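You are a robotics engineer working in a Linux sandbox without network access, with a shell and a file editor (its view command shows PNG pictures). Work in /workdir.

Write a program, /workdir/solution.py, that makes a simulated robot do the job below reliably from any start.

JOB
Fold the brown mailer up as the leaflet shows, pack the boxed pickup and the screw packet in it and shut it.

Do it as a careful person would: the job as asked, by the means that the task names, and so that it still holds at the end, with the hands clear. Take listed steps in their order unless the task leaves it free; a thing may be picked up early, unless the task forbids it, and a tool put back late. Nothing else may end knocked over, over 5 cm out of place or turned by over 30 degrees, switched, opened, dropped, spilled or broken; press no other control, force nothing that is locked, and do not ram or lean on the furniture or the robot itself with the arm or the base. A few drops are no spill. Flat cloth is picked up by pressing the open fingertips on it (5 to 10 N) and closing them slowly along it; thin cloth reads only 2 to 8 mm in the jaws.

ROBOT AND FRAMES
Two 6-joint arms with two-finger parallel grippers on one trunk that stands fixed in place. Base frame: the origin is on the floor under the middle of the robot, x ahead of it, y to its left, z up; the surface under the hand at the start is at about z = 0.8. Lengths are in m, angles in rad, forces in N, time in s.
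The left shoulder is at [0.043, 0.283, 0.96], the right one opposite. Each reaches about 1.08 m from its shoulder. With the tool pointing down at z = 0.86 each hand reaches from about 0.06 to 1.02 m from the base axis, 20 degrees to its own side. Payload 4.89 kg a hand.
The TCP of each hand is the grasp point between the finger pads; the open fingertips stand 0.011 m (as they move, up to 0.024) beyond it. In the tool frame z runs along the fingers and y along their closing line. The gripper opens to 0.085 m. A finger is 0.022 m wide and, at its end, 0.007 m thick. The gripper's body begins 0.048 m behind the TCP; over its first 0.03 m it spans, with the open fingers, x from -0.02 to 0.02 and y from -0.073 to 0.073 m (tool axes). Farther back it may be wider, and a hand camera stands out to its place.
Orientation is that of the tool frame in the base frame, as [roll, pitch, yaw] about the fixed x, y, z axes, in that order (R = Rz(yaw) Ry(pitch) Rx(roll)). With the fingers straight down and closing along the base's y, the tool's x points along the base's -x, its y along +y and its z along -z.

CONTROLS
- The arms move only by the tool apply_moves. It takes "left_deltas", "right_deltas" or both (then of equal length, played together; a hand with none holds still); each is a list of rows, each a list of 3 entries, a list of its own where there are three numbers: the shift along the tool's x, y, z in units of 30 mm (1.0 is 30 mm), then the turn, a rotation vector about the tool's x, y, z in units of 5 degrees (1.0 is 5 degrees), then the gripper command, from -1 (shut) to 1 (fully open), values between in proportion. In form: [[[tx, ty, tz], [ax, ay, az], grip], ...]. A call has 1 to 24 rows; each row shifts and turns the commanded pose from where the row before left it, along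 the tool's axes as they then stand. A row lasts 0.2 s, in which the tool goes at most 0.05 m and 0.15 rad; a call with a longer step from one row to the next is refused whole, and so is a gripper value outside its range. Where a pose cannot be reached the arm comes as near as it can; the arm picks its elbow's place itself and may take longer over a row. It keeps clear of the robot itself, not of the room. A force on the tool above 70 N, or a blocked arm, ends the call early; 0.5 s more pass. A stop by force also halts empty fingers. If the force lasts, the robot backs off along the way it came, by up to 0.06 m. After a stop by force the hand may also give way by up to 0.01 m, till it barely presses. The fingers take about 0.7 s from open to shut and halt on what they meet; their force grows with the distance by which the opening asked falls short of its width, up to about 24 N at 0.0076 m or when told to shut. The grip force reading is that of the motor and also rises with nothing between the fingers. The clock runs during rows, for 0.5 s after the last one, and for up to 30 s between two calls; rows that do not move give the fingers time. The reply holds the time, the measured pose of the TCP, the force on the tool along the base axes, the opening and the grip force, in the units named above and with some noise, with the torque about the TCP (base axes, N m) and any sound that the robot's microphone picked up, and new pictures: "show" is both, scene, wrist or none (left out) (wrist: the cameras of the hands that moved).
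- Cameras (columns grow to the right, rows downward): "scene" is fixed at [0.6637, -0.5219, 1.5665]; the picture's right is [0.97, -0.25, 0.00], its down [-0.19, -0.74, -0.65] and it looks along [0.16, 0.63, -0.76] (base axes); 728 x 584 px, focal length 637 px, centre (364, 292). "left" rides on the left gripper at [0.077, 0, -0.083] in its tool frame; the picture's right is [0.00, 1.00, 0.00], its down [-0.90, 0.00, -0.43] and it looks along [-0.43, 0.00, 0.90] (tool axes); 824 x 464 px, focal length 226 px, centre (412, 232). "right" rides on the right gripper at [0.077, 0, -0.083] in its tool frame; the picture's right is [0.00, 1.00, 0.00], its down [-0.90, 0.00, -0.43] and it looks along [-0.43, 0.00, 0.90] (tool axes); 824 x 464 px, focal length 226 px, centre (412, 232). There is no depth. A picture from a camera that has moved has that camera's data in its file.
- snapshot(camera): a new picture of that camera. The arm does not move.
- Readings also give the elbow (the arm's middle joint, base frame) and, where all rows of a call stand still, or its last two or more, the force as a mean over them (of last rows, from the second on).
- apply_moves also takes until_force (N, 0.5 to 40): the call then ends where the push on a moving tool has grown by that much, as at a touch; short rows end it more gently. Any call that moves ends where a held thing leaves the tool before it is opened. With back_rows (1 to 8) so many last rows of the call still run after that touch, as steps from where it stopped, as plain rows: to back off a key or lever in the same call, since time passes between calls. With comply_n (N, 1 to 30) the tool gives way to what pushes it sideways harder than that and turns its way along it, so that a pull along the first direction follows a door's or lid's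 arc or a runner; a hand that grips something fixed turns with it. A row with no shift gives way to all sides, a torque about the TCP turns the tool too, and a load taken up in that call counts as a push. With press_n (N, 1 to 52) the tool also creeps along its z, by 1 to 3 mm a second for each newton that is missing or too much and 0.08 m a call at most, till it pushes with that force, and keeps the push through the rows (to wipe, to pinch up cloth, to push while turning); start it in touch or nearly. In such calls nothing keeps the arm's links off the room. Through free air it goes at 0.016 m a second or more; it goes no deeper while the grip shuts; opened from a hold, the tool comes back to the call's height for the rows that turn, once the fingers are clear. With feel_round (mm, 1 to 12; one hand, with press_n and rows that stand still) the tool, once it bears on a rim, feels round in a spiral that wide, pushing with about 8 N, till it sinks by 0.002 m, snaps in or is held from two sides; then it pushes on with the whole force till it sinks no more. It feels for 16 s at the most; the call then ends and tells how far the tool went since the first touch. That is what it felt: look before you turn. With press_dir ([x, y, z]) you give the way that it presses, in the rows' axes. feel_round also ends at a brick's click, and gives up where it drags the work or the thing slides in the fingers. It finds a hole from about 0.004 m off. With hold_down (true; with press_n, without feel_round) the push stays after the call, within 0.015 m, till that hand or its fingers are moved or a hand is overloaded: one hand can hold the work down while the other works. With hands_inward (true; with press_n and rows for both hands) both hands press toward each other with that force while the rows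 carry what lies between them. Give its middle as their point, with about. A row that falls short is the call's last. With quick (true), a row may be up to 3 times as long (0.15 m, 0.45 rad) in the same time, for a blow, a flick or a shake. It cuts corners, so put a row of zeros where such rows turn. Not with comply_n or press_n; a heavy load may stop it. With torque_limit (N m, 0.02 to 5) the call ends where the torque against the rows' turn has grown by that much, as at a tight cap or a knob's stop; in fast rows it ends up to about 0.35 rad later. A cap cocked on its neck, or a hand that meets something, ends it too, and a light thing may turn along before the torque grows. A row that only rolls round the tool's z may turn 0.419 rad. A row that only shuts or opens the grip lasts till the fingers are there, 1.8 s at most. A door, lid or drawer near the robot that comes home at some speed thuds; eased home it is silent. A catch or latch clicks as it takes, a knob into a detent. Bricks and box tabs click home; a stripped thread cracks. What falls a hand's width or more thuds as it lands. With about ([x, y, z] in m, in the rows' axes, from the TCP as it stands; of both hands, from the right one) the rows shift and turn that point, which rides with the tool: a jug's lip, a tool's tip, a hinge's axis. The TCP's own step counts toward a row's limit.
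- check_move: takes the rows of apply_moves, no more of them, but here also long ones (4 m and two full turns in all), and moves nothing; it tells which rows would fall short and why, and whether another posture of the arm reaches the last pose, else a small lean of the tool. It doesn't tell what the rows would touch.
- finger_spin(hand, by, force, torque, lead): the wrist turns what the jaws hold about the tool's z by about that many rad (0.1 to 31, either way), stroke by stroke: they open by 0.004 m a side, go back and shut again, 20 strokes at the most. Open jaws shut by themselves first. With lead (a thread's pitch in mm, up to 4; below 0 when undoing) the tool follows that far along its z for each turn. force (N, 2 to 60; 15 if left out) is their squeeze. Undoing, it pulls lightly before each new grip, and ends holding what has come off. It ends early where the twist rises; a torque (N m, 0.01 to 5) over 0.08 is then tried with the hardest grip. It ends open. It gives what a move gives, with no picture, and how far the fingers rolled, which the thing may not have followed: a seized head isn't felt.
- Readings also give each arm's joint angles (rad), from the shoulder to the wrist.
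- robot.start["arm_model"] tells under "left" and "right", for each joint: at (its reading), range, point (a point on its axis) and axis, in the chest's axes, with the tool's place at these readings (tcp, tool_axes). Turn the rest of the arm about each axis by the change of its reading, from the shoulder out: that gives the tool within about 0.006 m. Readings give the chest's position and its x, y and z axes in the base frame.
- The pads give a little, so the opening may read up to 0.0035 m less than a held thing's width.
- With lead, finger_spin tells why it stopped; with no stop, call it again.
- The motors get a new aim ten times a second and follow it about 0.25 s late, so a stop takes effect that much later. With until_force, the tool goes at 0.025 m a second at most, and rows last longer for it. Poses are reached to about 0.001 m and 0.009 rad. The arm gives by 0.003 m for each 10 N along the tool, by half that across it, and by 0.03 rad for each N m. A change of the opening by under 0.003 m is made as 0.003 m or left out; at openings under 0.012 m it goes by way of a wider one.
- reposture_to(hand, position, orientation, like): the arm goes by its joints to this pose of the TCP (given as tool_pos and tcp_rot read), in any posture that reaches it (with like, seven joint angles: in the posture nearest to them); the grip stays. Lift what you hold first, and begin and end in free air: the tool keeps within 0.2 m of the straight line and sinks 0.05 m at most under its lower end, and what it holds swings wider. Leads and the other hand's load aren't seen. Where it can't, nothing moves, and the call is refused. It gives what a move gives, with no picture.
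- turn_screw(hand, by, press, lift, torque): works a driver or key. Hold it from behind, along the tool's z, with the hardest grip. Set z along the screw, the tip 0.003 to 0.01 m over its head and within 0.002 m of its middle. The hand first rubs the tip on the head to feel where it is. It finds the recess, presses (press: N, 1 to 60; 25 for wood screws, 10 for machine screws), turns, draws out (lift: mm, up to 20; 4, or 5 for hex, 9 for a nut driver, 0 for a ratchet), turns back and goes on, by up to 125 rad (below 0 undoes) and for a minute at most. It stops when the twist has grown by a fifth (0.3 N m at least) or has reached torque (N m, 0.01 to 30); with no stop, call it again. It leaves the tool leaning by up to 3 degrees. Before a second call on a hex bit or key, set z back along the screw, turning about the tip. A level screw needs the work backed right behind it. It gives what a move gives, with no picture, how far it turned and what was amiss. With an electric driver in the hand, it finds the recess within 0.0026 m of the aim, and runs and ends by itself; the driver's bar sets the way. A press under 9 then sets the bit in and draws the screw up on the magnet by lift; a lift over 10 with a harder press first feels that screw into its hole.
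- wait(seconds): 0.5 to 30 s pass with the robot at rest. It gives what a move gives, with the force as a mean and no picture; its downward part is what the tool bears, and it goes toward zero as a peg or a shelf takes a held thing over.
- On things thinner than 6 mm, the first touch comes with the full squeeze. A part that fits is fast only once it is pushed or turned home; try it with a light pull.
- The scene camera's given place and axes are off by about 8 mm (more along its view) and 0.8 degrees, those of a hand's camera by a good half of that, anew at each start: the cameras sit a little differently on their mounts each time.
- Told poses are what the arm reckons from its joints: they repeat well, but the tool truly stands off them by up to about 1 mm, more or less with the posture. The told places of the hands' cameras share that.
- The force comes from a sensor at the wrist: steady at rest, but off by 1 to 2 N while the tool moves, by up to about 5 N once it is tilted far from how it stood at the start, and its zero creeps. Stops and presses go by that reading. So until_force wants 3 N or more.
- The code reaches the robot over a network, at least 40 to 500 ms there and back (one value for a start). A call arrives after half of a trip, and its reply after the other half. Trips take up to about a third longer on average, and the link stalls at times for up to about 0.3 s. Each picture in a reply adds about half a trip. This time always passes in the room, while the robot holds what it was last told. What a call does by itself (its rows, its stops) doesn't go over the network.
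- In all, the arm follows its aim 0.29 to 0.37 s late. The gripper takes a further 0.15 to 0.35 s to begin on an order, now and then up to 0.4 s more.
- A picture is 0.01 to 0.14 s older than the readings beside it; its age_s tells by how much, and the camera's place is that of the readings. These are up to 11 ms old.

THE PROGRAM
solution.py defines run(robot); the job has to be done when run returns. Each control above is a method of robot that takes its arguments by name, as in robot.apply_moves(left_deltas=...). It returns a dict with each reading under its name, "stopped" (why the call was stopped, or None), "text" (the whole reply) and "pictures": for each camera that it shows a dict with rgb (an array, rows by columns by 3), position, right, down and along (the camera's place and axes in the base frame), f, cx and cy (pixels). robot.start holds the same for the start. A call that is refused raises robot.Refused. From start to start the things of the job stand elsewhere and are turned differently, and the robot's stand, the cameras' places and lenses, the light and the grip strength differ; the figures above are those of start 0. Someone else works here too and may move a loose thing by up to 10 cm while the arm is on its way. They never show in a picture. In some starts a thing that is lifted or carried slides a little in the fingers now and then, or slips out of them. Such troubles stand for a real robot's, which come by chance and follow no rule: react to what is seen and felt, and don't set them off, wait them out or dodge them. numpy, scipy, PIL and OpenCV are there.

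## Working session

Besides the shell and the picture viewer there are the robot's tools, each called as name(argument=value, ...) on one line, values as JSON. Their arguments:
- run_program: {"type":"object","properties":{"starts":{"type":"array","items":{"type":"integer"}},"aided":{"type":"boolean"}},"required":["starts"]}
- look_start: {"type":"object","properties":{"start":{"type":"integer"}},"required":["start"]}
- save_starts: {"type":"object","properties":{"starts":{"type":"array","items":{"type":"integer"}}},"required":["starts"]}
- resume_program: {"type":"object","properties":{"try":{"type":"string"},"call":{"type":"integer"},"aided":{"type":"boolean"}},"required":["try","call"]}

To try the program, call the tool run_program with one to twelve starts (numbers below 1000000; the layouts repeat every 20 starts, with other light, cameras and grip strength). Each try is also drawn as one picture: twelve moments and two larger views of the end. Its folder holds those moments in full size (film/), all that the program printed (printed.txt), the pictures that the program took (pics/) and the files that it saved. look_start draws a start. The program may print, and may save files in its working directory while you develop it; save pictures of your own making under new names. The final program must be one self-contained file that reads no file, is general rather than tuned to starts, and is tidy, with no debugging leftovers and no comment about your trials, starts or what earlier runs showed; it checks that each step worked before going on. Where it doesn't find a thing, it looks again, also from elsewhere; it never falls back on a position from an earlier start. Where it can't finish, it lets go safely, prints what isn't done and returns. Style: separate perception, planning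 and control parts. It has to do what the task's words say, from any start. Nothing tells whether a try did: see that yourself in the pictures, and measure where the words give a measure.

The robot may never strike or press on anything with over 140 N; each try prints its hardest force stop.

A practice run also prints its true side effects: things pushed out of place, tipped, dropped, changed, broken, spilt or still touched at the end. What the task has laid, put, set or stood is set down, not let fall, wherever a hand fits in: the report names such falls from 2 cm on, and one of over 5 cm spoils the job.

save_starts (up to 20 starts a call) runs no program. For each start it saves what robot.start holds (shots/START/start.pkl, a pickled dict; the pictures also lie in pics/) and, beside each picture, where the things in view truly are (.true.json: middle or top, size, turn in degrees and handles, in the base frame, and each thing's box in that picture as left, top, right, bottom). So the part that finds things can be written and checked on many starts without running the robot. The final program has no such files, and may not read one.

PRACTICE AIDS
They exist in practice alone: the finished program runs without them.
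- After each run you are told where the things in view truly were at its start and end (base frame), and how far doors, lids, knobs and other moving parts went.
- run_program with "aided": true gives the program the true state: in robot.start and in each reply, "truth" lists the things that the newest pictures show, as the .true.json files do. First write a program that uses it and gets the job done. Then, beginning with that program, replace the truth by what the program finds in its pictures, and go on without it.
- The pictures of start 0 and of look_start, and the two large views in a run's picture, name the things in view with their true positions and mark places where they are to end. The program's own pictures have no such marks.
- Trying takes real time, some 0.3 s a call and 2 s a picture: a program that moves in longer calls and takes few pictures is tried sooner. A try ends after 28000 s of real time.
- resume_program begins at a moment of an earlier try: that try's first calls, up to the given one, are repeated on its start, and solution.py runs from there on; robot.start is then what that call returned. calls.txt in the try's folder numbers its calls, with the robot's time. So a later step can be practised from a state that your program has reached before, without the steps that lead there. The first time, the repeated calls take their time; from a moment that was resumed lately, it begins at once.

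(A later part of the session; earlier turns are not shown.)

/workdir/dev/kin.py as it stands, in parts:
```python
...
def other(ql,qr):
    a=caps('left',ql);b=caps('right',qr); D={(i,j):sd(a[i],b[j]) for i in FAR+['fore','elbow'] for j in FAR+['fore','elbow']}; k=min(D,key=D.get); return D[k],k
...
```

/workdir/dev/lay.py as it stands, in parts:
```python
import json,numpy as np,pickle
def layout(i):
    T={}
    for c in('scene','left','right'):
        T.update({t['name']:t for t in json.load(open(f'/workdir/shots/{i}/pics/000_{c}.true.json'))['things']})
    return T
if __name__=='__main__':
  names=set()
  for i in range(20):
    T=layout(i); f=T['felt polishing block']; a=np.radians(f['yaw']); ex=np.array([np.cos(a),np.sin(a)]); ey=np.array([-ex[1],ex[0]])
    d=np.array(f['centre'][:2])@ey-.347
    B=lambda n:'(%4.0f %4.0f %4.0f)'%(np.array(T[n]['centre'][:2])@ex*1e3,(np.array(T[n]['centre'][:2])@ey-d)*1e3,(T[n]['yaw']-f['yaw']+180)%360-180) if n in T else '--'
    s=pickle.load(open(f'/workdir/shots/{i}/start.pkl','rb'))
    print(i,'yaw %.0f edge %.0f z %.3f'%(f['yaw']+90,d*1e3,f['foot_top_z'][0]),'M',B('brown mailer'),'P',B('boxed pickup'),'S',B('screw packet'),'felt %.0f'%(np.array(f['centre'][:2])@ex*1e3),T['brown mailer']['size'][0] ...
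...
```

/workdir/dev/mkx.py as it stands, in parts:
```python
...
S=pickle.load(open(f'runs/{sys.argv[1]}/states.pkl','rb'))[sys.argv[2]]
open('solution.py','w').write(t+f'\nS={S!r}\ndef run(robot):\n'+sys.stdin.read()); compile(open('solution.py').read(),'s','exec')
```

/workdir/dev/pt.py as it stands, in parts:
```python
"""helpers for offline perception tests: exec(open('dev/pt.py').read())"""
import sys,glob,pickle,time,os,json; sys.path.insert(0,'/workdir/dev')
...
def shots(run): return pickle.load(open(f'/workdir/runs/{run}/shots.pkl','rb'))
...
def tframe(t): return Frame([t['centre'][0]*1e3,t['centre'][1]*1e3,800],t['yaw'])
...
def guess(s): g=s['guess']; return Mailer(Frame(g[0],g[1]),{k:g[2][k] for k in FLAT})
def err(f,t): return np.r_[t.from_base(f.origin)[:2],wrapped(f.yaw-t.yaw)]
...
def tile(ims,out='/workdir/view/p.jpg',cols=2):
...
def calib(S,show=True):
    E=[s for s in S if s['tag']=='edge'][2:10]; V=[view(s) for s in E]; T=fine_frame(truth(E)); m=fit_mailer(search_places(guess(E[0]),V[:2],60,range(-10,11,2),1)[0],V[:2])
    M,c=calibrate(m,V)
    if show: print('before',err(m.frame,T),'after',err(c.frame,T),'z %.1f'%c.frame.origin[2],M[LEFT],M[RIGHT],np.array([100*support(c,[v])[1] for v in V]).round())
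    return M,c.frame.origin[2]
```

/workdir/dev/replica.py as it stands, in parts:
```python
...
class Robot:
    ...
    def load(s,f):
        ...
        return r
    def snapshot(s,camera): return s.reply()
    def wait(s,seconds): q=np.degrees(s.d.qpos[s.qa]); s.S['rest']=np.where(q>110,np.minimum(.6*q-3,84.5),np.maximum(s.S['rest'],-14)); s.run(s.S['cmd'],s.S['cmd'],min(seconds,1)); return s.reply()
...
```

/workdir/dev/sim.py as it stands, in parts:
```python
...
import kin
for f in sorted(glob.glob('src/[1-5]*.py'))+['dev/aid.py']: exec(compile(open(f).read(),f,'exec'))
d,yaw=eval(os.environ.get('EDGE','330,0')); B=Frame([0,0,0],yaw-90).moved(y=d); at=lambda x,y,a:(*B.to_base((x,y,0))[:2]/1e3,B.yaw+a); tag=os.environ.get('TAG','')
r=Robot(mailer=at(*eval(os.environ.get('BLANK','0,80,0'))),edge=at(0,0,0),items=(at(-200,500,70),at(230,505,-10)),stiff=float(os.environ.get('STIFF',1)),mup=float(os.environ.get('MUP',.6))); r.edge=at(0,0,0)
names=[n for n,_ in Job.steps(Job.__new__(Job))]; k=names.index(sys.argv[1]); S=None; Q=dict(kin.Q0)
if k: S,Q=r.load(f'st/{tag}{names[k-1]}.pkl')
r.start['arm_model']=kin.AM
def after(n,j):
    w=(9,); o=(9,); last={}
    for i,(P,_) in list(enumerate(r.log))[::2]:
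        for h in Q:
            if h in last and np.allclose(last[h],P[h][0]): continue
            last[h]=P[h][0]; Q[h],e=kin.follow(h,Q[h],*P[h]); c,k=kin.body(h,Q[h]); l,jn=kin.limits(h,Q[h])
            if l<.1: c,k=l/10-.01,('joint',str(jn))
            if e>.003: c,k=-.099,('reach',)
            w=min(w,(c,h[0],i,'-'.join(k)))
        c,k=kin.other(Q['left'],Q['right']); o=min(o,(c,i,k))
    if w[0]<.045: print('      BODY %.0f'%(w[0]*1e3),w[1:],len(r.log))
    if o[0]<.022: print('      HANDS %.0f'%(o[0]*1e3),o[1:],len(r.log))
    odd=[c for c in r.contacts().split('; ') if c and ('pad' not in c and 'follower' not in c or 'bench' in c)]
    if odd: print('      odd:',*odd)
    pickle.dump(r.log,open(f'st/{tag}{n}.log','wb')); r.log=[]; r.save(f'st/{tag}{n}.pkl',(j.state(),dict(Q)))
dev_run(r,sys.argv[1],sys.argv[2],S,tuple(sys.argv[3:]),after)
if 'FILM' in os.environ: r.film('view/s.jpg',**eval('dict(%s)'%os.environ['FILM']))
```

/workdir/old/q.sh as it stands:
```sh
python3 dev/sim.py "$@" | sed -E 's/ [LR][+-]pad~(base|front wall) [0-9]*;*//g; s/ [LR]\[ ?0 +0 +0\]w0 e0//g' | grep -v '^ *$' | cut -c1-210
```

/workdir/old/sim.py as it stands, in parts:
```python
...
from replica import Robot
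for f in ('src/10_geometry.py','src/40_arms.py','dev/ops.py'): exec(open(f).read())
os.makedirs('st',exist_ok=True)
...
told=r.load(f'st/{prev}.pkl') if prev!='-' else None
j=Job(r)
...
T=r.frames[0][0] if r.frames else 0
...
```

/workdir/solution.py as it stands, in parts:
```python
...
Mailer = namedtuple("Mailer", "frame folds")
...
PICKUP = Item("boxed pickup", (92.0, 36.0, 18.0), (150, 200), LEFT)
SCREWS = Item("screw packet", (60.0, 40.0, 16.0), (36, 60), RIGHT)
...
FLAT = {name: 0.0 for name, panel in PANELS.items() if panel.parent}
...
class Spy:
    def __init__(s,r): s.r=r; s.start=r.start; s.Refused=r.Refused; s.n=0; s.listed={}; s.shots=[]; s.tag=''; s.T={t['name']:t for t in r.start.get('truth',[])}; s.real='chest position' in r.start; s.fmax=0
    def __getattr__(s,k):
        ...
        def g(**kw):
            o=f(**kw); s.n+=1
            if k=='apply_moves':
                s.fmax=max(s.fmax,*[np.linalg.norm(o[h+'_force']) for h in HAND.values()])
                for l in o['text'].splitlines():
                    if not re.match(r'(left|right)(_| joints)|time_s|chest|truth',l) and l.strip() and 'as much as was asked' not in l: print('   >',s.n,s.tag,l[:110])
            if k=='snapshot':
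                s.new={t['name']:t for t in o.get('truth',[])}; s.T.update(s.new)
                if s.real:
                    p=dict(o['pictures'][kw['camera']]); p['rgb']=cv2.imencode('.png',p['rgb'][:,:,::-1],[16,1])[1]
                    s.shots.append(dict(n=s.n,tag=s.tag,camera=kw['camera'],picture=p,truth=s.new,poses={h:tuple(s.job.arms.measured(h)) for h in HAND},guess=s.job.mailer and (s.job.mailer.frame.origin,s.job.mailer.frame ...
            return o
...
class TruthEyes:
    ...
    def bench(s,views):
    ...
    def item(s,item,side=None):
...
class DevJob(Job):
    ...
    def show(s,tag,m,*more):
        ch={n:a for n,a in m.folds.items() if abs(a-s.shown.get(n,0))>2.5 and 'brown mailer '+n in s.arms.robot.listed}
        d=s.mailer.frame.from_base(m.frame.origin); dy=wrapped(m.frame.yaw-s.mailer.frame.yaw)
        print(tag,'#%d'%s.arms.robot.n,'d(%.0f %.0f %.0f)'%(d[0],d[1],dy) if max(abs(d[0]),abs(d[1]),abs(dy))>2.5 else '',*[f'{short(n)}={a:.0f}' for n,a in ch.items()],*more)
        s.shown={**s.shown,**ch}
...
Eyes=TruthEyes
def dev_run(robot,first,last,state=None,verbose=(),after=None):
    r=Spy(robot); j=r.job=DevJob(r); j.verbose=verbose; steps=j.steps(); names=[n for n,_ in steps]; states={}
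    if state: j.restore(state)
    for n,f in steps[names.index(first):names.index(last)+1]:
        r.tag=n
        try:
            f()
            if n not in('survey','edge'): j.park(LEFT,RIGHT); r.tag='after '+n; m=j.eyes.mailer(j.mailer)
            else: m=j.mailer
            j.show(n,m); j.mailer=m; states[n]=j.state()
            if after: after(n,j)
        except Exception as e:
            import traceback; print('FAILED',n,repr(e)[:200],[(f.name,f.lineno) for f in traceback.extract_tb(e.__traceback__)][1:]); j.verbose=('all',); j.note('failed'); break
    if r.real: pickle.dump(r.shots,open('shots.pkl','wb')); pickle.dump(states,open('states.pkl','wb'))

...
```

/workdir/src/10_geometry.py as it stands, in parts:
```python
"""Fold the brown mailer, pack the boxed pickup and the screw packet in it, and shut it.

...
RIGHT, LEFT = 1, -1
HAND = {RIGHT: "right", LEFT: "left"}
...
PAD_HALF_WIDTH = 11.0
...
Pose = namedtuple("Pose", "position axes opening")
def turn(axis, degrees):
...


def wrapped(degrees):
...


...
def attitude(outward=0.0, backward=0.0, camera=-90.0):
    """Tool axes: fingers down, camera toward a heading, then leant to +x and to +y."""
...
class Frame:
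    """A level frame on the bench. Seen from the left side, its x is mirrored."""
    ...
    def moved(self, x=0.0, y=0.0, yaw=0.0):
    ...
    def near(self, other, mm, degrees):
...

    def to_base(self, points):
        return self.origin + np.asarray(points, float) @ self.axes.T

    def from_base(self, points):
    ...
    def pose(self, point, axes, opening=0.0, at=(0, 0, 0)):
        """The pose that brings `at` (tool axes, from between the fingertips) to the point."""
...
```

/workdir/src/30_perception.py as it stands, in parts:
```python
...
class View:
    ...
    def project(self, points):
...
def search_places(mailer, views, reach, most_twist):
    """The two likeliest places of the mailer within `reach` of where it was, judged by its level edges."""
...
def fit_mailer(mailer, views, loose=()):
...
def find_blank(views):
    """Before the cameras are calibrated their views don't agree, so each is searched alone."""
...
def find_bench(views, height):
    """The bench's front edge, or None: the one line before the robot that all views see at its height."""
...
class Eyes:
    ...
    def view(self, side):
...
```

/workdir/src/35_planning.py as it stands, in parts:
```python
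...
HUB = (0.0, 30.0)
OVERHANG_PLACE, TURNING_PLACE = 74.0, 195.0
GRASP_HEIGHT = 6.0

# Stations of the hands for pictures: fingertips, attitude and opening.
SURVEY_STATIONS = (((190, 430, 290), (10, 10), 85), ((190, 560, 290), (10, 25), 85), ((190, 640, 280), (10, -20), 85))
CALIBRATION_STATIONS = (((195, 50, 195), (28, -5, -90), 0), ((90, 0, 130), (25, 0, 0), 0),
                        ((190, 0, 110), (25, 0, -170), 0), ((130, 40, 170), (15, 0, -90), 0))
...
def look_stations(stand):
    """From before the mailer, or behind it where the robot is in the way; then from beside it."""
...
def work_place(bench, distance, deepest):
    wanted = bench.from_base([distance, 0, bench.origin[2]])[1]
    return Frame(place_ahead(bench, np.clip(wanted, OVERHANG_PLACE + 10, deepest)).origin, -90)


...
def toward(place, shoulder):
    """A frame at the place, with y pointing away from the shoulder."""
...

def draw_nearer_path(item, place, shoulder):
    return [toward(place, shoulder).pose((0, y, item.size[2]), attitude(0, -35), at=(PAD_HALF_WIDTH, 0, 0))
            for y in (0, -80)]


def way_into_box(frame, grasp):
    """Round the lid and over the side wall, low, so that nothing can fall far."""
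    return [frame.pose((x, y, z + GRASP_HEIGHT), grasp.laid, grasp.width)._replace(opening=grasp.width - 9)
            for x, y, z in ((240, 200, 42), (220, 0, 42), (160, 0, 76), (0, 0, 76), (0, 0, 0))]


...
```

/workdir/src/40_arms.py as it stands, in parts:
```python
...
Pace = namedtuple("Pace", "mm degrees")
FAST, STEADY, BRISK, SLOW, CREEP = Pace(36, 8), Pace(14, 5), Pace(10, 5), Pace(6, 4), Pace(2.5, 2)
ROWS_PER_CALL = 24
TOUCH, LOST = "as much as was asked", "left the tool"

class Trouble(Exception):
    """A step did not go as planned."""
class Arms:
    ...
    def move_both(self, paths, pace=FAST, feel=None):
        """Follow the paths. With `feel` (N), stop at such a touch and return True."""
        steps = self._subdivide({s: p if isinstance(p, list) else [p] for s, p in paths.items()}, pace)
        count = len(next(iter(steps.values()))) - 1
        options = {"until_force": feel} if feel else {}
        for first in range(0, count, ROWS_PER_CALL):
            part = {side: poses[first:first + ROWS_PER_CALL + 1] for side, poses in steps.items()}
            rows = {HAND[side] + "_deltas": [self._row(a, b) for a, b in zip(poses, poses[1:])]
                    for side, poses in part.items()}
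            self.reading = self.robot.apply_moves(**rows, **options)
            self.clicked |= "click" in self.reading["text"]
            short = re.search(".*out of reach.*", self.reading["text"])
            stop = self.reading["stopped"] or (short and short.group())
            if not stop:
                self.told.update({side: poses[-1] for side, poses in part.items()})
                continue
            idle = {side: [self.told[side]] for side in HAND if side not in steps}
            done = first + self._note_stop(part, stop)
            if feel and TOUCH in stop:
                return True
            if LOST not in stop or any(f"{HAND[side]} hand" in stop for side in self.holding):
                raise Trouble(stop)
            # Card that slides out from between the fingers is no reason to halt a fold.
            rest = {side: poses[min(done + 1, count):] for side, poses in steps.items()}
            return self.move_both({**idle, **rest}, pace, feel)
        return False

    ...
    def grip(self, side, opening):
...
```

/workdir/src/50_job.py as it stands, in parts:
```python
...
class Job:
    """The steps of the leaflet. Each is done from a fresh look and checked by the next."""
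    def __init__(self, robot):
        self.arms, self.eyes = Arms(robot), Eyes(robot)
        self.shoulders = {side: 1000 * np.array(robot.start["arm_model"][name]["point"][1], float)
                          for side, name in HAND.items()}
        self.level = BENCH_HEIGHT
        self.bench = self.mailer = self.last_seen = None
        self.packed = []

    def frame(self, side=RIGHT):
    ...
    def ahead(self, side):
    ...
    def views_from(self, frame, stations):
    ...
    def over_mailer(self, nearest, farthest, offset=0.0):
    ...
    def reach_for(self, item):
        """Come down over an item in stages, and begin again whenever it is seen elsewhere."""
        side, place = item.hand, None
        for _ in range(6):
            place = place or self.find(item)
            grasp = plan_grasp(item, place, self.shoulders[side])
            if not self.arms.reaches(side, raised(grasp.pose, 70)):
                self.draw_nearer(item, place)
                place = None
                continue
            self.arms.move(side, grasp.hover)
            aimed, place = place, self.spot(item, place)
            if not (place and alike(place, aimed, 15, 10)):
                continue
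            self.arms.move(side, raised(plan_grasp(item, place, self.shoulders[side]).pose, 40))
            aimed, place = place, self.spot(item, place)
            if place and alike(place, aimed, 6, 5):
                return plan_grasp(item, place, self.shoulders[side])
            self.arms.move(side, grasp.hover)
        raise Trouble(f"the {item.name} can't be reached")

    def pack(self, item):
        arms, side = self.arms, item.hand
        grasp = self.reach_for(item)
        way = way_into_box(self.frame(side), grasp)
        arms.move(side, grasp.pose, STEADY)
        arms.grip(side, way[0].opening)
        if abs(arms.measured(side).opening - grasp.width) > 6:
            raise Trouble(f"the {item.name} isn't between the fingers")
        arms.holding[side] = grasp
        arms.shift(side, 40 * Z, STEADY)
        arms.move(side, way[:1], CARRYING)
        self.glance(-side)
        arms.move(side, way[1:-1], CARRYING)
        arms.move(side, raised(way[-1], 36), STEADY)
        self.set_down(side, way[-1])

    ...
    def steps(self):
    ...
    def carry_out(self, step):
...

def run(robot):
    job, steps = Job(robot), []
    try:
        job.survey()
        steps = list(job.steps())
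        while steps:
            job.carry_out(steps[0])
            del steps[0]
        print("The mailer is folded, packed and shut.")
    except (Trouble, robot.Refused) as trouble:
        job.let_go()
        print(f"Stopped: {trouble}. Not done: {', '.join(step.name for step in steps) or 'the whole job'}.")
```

```bash
cd /workdir && python3 - <<'E'
p='src/35_planning.py'; t=open(p).read()
a=t.index('def draw_nearer_path'); b=t.index('def way_into_box')
t=t[:a]+'''def draw_nearer_path(item, place, shoulder):
    radial = toward(place, shoulder)
    axes = attitude(0, -np.interp(-radial.from_base(shoulder)[1], (890, 1020), (15, 45)))
    return [radial.pose((0, y, item.size[2]), axes, at=(PAD_HALF_WIDTH, 0, 0)) for y in (0, -60)]


'''+t[b:]
open(p,'w').write(t)
p='src/10_geometry.py'; t=open(p).read()
t=t.replace('''    def to_base(''','''    def alike(self, other, mm, degrees):
        """Near, for a thing that looks the same after half a turn."""
        return self.near(other, mm, degrees) or self.near(other.moved(yaw=180), mm, degrees)

    def to_base(''')
open(p,'w').write(t)
p='src/40_arms.py'; t=open(p).read()
t=t.replace('FAST, STEADY, BRISK, SLOW, CREEP = Pace(36, 8), Pace(14, 5), Pace(10, 5), Pace(6, 4), Pace(2.5, 2)','FAST, CARRYING, STEADY = Pace(36, 8), Pace(20, 6), Pace(14, 5)\nBRISK, SLOW, CREEP = Pace(10, 5), Pace(6, 4), Pace(2.5, 2)')
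open(p,'w').write(t)
p='src/50_job.py'; t=open(p).read()
t=t.replace('alike(place, aimed, ','place.alike(aimed, ').replace('''> 6:
            raise Trouble(f"the {item.name} isn't between''','''> 6:
            arms.grip(side, grasp.pose.opening)
            raise Trouble(f"the {item.name} isn't between''')
open(p,'w').write(t)
E
cat > dev/aid.py <<'E'


import pickle,time
class Spy:
    def __init__(s,r): s.r=r; s.start=r.start; s.Refused=r.Refused; s.n=0; s.shots=[]; s.tag=''; s.T={t['name']:t for t in r.start.get('truth',[])}; s.new={}; s.real='chest position' in r.start; s.fmax=0; s.log=[]
    def __getattr__(s,k):
        f=getattr(s.r,k)
        def g(**kw):
            o=f(**kw); s.n+=1
            if k=='apply_moves':
                s.fmax=max(s.fmax,*[np.linalg.norm(o[h+'_force']) for h in HAND.values()])
                s.log.append((s.n,s.tag,{a:b for a,b in o.items() if a not in('pictures','truth','text')}))
                for l in o['text'].splitlines():
                    if not re.match(r'(left|right)(_| joints)|time_s|chest|truth',l) and l.strip() and 'as much as was asked' not in l: s.said.append('#%d %s'%(s.n,'click' if 'click' in l else 'lost' if LOST in l else l[:100]))
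            if k=='snapshot':
                new={t['name']:t for t in o.get('truth',[])}; s.T.update(new); s.new.update(new)
                if s.real:
                    p=dict(o['pictures'][kw['camera']]); p['rgb']=cv2.imencode('.png',p['rgb'][:,:,::-1],[16,1])[1]; j=s.job
                    s.shots.append(dict(n=s.n,tag=s.tag,camera=kw['camera'],picture=p,truth=new,mounts=j.eyes.mounts,guess=plain(j.mailer),before=plain(j.last_seen)))
            return o
        return g
def plain(m): return m and (m.frame.origin.tolist(),m.frame.yaw,{k:float(v) for k,v in m.folds.items()})
def short(n): return ''.join(w[0] for w in n.split())
def true_mailer(T,guess):
    m=T.get('brown mailer'); f=Frame([m['centre'][0]*1000,m['centre'][1]*1000,800],m['yaw']) if m else guess.frame
    return Mailer(f,{n:T.get('brown mailer '+n,{'now':guess.folds[n] if guess else 0})['now'] for n in FLAT})
NAMES='survey hook front carry1 back1 back2 carry2 earsR earsL liftR sideR liftL sideL carry3 bend pack1 pack2 wingR tuck wingL shut'.split()
class DevJob(Job):
    def perceive(s): Job.look(s)
    def look(s):
        r=s.arms.robot; tag=r.tag; r.tag='after '+tag; r.new={}; old,hope=s.last_seen,s.mailer
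        try: s.perceive()
        finally: r.tag=tag
        m=s.mailer; t=true_mailer(r.new,m)
        def off(l,a,b,lim): d=[*b.from_base(a.origin)[:2],wrapped(a.yaw-b.yaw)]; return [l+'(%.0f %.0f %.0f)'%tuple(d)] if np.abs(d).max()>lim else []
        print(tag,'#%d'%r.n,*off('d',m.frame,hope.frame,3),*off('ERR',m.frame,t.frame,2),*[f'{short(n)}={a:.0f}'+(f'/{t.folds[n]:.0f}' if abs(a-t.folds[n])>4 else '') for n,a in m.folds.items() if abs(a-old.folds[n])>3 or abs(a-t.folds[n])>12],*(['F%.0f'%r.fmax] if r.fmax>30 else []),*r.said,end='; '); r.said=[]; r.fmax=0
    def state(s): return dict(bench=(s.bench.origin.tolist(),s.bench.yaw),mailer=plain(s.mailer),told={h:(p.position.tolist(),p.axes.tolist(),float(p.opening)) for h,p in s.arms.told.items()},n=s.arms.robot.n,mounts={h:v.tolist() for h,v in s.eyes.mounts.items()},shoulders={h:v.tolist() for h,v in s.shoulders.items()})
    def restore(s,S):
        s.bench=Frame(*S['bench']); s.level=s.bench.origin[2]; s.mailer=s.last_seen=Mailer(Frame(*S['mailer'][:2]),S['mailer'][2]); s.arms.robot.n=S['n']
        s.arms.told={h:Pose(np.array(p[0]),np.array(p[1]),p[2]) for h,p in S['told'].items()}; s.eyes.mounts={h:np.array(v) for h,v in S['mounts'].items()}; s.shoulders={h:np.array(v) for h,v in S['shoulders'].items()}
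def dev_run(robot,first,last,state=None,kind=None,after=None):
    r=Spy(robot); r.said=[]; j=r.job=(kind or DevJob)(r); states={}
    if state: j.restore(state)
    for k in range(NAMES.index(first),NAMES.index(last)+1):
        n=r.tag=NAMES[k]
        try:
            if k: j.carry_out(list(j.steps())[k-1])
            else: j.survey(); print('edge %.0f yaw %.1f z %.1f'%(j.bench.origin@j.bench.axes[:,1],j.bench.yaw+90,j.level),'#%d'%r.n,end='; ')
            states[n]=j.state()
            if after: after(n,j)
        except Exception as e:
            import traceback; print('FAILED',n,repr(e)[:200],[(f.name,f.lineno) for f in traceback.extract_tb(e.__traceback__)][1:],r.said); break
    if r.real: pickle.dump(r.shots,open('shots.pkl','wb')); pickle.dump(states,open('states.pkl','wb')); pickle.dump(r.log,open('log.pkl','wb'))
E
cat > dev/mk.py <<'E'
"""mk.py first last [try] [+extra.py]  |  mk.py final"""
import sys,glob,pickle
a=sys.argv[1:]; t=''.join(open(f).read() for f in sorted(glob.glob('src/[1-5]*.py'))); S=None
if a!=['final']:
    t+=''.join(open(f).read() for f in ['dev/aid.py']+[x[1:] for x in a if x[0]=='+']); a=[x for x in a if x[0]!='+']
    if len(a)>2:
        g={}; exec(t,g); names=g['NAMES']; S=pickle.load(open(f'runs/{a[2]}/states.pkl','rb'))[names[names.index(a[0])-1]]; print('resume call',S['n'])
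    t+=f'\ndef run(robot):\n    dev_run(robot,{a[0]!r},{a[1]!r},{S!r})\n'
open('solution.py','w').write(t)
E
python3 - <<'E'
p='dev/sim.py'; t=open(p).read()
t=t.replace("names=[n for n,_ in Job.steps(Job.__new__(Job))];","names=NAMES;").replace("S,tuple(sys.argv[3:]),after)","S,SimJob,after)")
t=t.replace("def after(n,j):",'''r.check_move=lambda **k:{'text':'ok'}
class SimJob(DevJob):
    def perceive(s):
        stand=s.over_mailer(400,690); s.views_from(stand,look_stations(stand)); T=s.arms.robot.T; s.mailer=s.last_seen=true_mailer(T,s.mailer)
        s.packed=[i for i in(PICKUP,SCREWS) if s.spot(i).near(s.frame(),45,360)]
    def survey(s):
        s.views_from(s.ahead(RIGHT),SURVEY_STATIONS); s.mailer=s.last_seen=true_mailer(s.arms.robot.T,None); s.views_from(s.over_mailer(430,760),CALIBRATION_STATIONS); s.bench=Frame([r.edge[0]*1e3,r.edge[1]*1e3,800],r.edge[2])
    def glance(s,side): pass
    def spot(s,item,near=None): s.eyes.view(RIGHT); t=s.arms.robot.T[item.name]; return Frame([t['centre'][0]*1e3,t['centre'][1]*1e3,800],t['yaw'])
Eyes.view=lambda s,side:s.robot.snapshot(camera=HAND[side])
exec(os.environ.get('PATCH',''))
def after(n,j):''').replace("print('      ","print('\\n      ")
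open(p,'w').write(t)
E
sed -n 104,135p dev/replica.py | cut -c1-260; df -h /workdir | tail -1
```

```text
    def contacts(s):
        t='; '.join(f"{a}~{b} {v:.0f}" for (a,b),v in sorted(s.seen.items()) if v>.3 and not(a[0]==b[0] and 'pad' in a and 'pad' in b)); s.seen={}; return t
    def reply(s,stopped=None):
        d=s.d; r={'stopped':stopped,'text':'','time_s':d.time,'pictures':{}}
        for h,H in HS.items():
            r[h+'_tool_pos']=d.body(H).xpos.copy(); r[h+'_tcp_rot']=Rot.from_matrix(d.body(H).xmat.reshape(3,3)).as_euler('xyz'); r[h+'_force']=s.force(h)
            r[h+'_width']=float((d.site(H+'+').xpos-d.site(H+'-').xpos)@d.body(H).xmat.reshape(3,3)[:,1])
        T=[]
        for n in('base','boxed pickup','screw packet'):
            R=d.body(n).xmat.reshape(3,3); T.append(dict(name='brown mailer' if n=='base' else n,centre=list(map(float,d.body(n).xpos.round(4))),yaw=float(np.degrees(np.arctan2(R[1,0],R[0,0])).round(1)),tilt=int(np.degrees(np.arccos(min(1,R[2,2]))))))
        r['truth']=T+[dict(name='brown mailer '+n,now=np.degrees(d.qpos[a])) for n,a in zip(s.hn,s.qa)]
        return r
    def snapshot(s,camera): return s.reply()
    def wait(s,seconds): q=np.degrees(s.d.qpos[s.qa]); s.S['rest']=np.where(q>110,np.minimum(.6*q-3,84.5),np.maximum(s.S['rest'],-14)); s.run(s.S['cmd'],s.S['cmd'],min(seconds,1)); return s.reply()
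    def apply_moves(s,left_deltas=None,right_deltas=None,until_force=None,show=None):
        D={h:r for h,r in(('left',left_deltas),('right',right_deltas)) if r}; F0={h:s.force(h) for h in D}; stopped=None
        for i in range(len(next(iter(D.values())))):
            A=dict(s.S['cmd']); B=dict(A); T=.2
            for h,rows in D.items():
                t,a,g=rows[i]; t=np.array(t)*.03; a=np.radians(np.array(a)*5); assert np.linalg.norm(t)<=.05 and np.linalg.norm(a)<=.15
                B[h]=(A[h][0]+A[h][1]@t,A[h][1]@Rot.from_rotvec(a).as_matrix()); s.S['w'][h]=(g+1)*.0425
                if until_force: T=max(T,np.linalg.norm(t)/.025)
            u=s.run(A,B,T,lambda:any(np.linalg.norm(s.force(h)-(F0[h] if until_force else 0))>(until_force or 70) for h in D))
            if u: B={h:(A[h][0]+(B[h][0]-A[h][0])*u,B[h][1]) for h in B}; stopped=f"stopped in row {i+1}: "+("the force on the tool changed by as much as was asked; the commanded pose now lies on the row's line" if until_force else 'the force on the tool passe
            if u: B.update({h:(s.d.body(HS[h]).xpos.copy(),B[h][1]) for h in D})
            s.S['cmd']=B; s.log.append((B,dict(s.S['w']))); s.frames.append((s.d.time,s.d.qpos.copy()))
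            if u: break
        s.run(B,B,.3); r=s.reply(stopped); q=dict(zip(s.hn,np.degrees(s.d.qpos[s.qa])))
        for h in HS:
            if h+' outer wall' not in s.S['lock'] and q[h+' outer wall']>85 and q[h+' wall top']+q[h+' inner wall']>170: s.latch(h); r['text']='heard: click'
        return r
    def latch(s,h): s.S['lock'].update({h+' outer wall':89.6,h+' wall top':81,h+' inner wall':98.5,h+' front ear':89.4,h+' back ear':89.4,'front wall':89.2,'back wall':89.1})
/dev/vda        252G  2.5G   79G   4% /
```

```bash
cd /workdir && (EDGE=420,-10 BLANK=-74,74,0 TAG=a timeout 560 python3 dev/sim.py survey shut > /tmp/o1 2>&1 &); python3 - <<'E'
p='dev/pt.py'; t=open(p).read()
t=t.replace("m=fit_mailer(search_places(guess(E[0]),V[:2],60,range(-10,11,2),1)[0],V[:2])","m=find_blank(V[:2])"); open(p,'w').write(t)
E
cat > /tmp/b.py <<'E'
exec(open('dev/pt.py').read())
for i in(1,3,14):
    S=shots('040_start%d'%i); t0=time.time(); M,z=calib(S); print(time.time()-t0)
    V=[view(s,M) for s in S if s['tag']=='survey'][:2]; b=find_bench(V,z); print(b and err(b,tframe(layout(i)['felt polishing block']).moved(y=-347))[1:])
E
python3 /tmp/b.py; sleep 200; cat /tmp/o1
```

```text
before [ 1.1 -6.8  0.2] after [0.3 0.5 0. ] z 801.3 [ 3.8  4.2 -4.   0.4  0.2  0.3] [-3.5  1.4 10.5 -0.   0.3 -0.7] [68. 59. 69. 59. 71. 63. 67. 59.]
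11.767131805419922
[10.9 -0.2]
before [-3.6  1.3 -0.3] after [-0.1 -0.5  0.1] z 801.0 [ 0.7 -0.6  0.1  0.1  0.3 -0.3] [-3.   3.1  0.4  0.1 -0.1  0.1] [62. 69. 64. 66. 67. 69. 64. 69.]
12.109687089920044
[7.6 0.2]
before [-1.6  6.5 -0.1] after [-0.2  0.3  0.2] z 801.3 [ 4.   3.4  1.3  0.1 -0.2  0.1] [-2.5 -4.9 -0.9  0.   0.3 -0.4] [68. 65. 70. 70. 70. 70. 68. 67.]
12.182676315307617
[ 8.  -0.8]
edge 420 yaw -10.0 z 800.0 #22; hook #38 fw=46 F47; front #57 fw=84 rfe=-32 lfe=-32 F48; carry1 #72; back1 #100 bw=40 F48; 
      odd: R+link~tuck flap 1
back2 #121 d(3 -9 -3) bw=83 rfe=-14 rbe=-29 lfe=-14 lbe=-29 F43; earsR #145 rfe=83 rbe=85 F44; 
      odd: L+driver~lid 1 L-coupler~front wall 2
earsL #169 lfe=84 lbe=84 F46; 
      odd: R+coupler~front wall 2 R-driver~lid 2
liftR #191 d(-2 8 1) row=40; sideR #223 fw=89 bw=89 rfe=90 rbe=90 row=89 rwt=81 riw=99 #207 click; liftL #245 low=40; sideL #277 lfe=90 lbe=90 low=89 lwt=81 liw=99 #261 click; bend #295 l=-27; pack1 #320; 
      BODY -13 ('l', 26, 'joint-2') 110

      odd: L+coupler~lid 4
pack2 #345; wingR #364 d(3 -1 0) rlw=85; 
      odd: Lpalm~left lid wing 4
tuck #383 tf=66; 
      odd: Lpalm~left lid wing 5
wingL #405 llw=84; shut #419 d(0 4 0) l=94 tf=86 rlw=88 llw=88; 
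```

```bash
cd /workdir && cat > /tmp/b.py <<'E'
exec(open('dev/pt.py').read())
ims=[]
for i in(1,3,14):
    S=shots('040_start%d'%i); M,z=calib(S,False); B=tframe(layout(i)['felt polishing block']).moved(y=-347)
    for tag in('survey','after hook'):
        V=[view(s,M) for s in S if s['tag']==tag][:2]; b=find_bench(V,z); print(b and err(b,B)[1:])
        g=B.to_base(np.dstack([*np.meshgrid(np.arange(-300,300,.5),np.arange(-20,40,.5)),np.zeros((120,1200))])); uv=V[0].project(g).astype('f4')
        im=cv2.remap(V[0].rgb[:,:,::-1].copy(),uv,None,1); im[40,::8]=(0,255,0); ims.append(im)
tile(ims,cols=1)
E
python3 /tmp/b.py
```

```text
[10.9 -0.2]
[-22.1   1.4]
[7.6 0.2]
[33.   1.4]
[ 8.  -0.8]
[-64.   -0.4]
```

View /workdir/view/p.jpg

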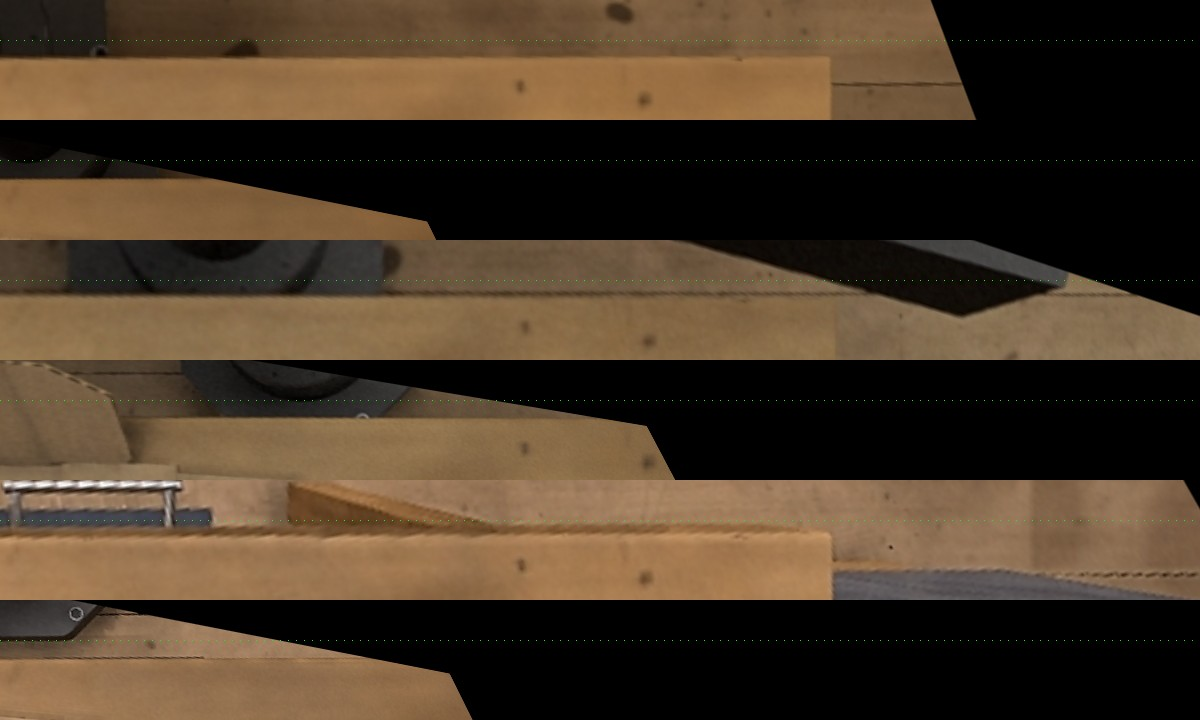

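```bash
cd /workdir && sed -i 's/OVERHANG_PLACE, TURNING_PLACE = 74.0, 195.0/OVERHANG_PLACE, TURNING_PLACE = 68.0, 188.0/; s/np.clip(wanted, OVERHANG_PLACE + 10, deepest)/np.clip(wanted, OVERHANG_PLACE + 12, deepest)/' src/35_planning.py && python3 dev/mk.py survey shut && python3 -c "import solution"
```

```text
(no output)
```

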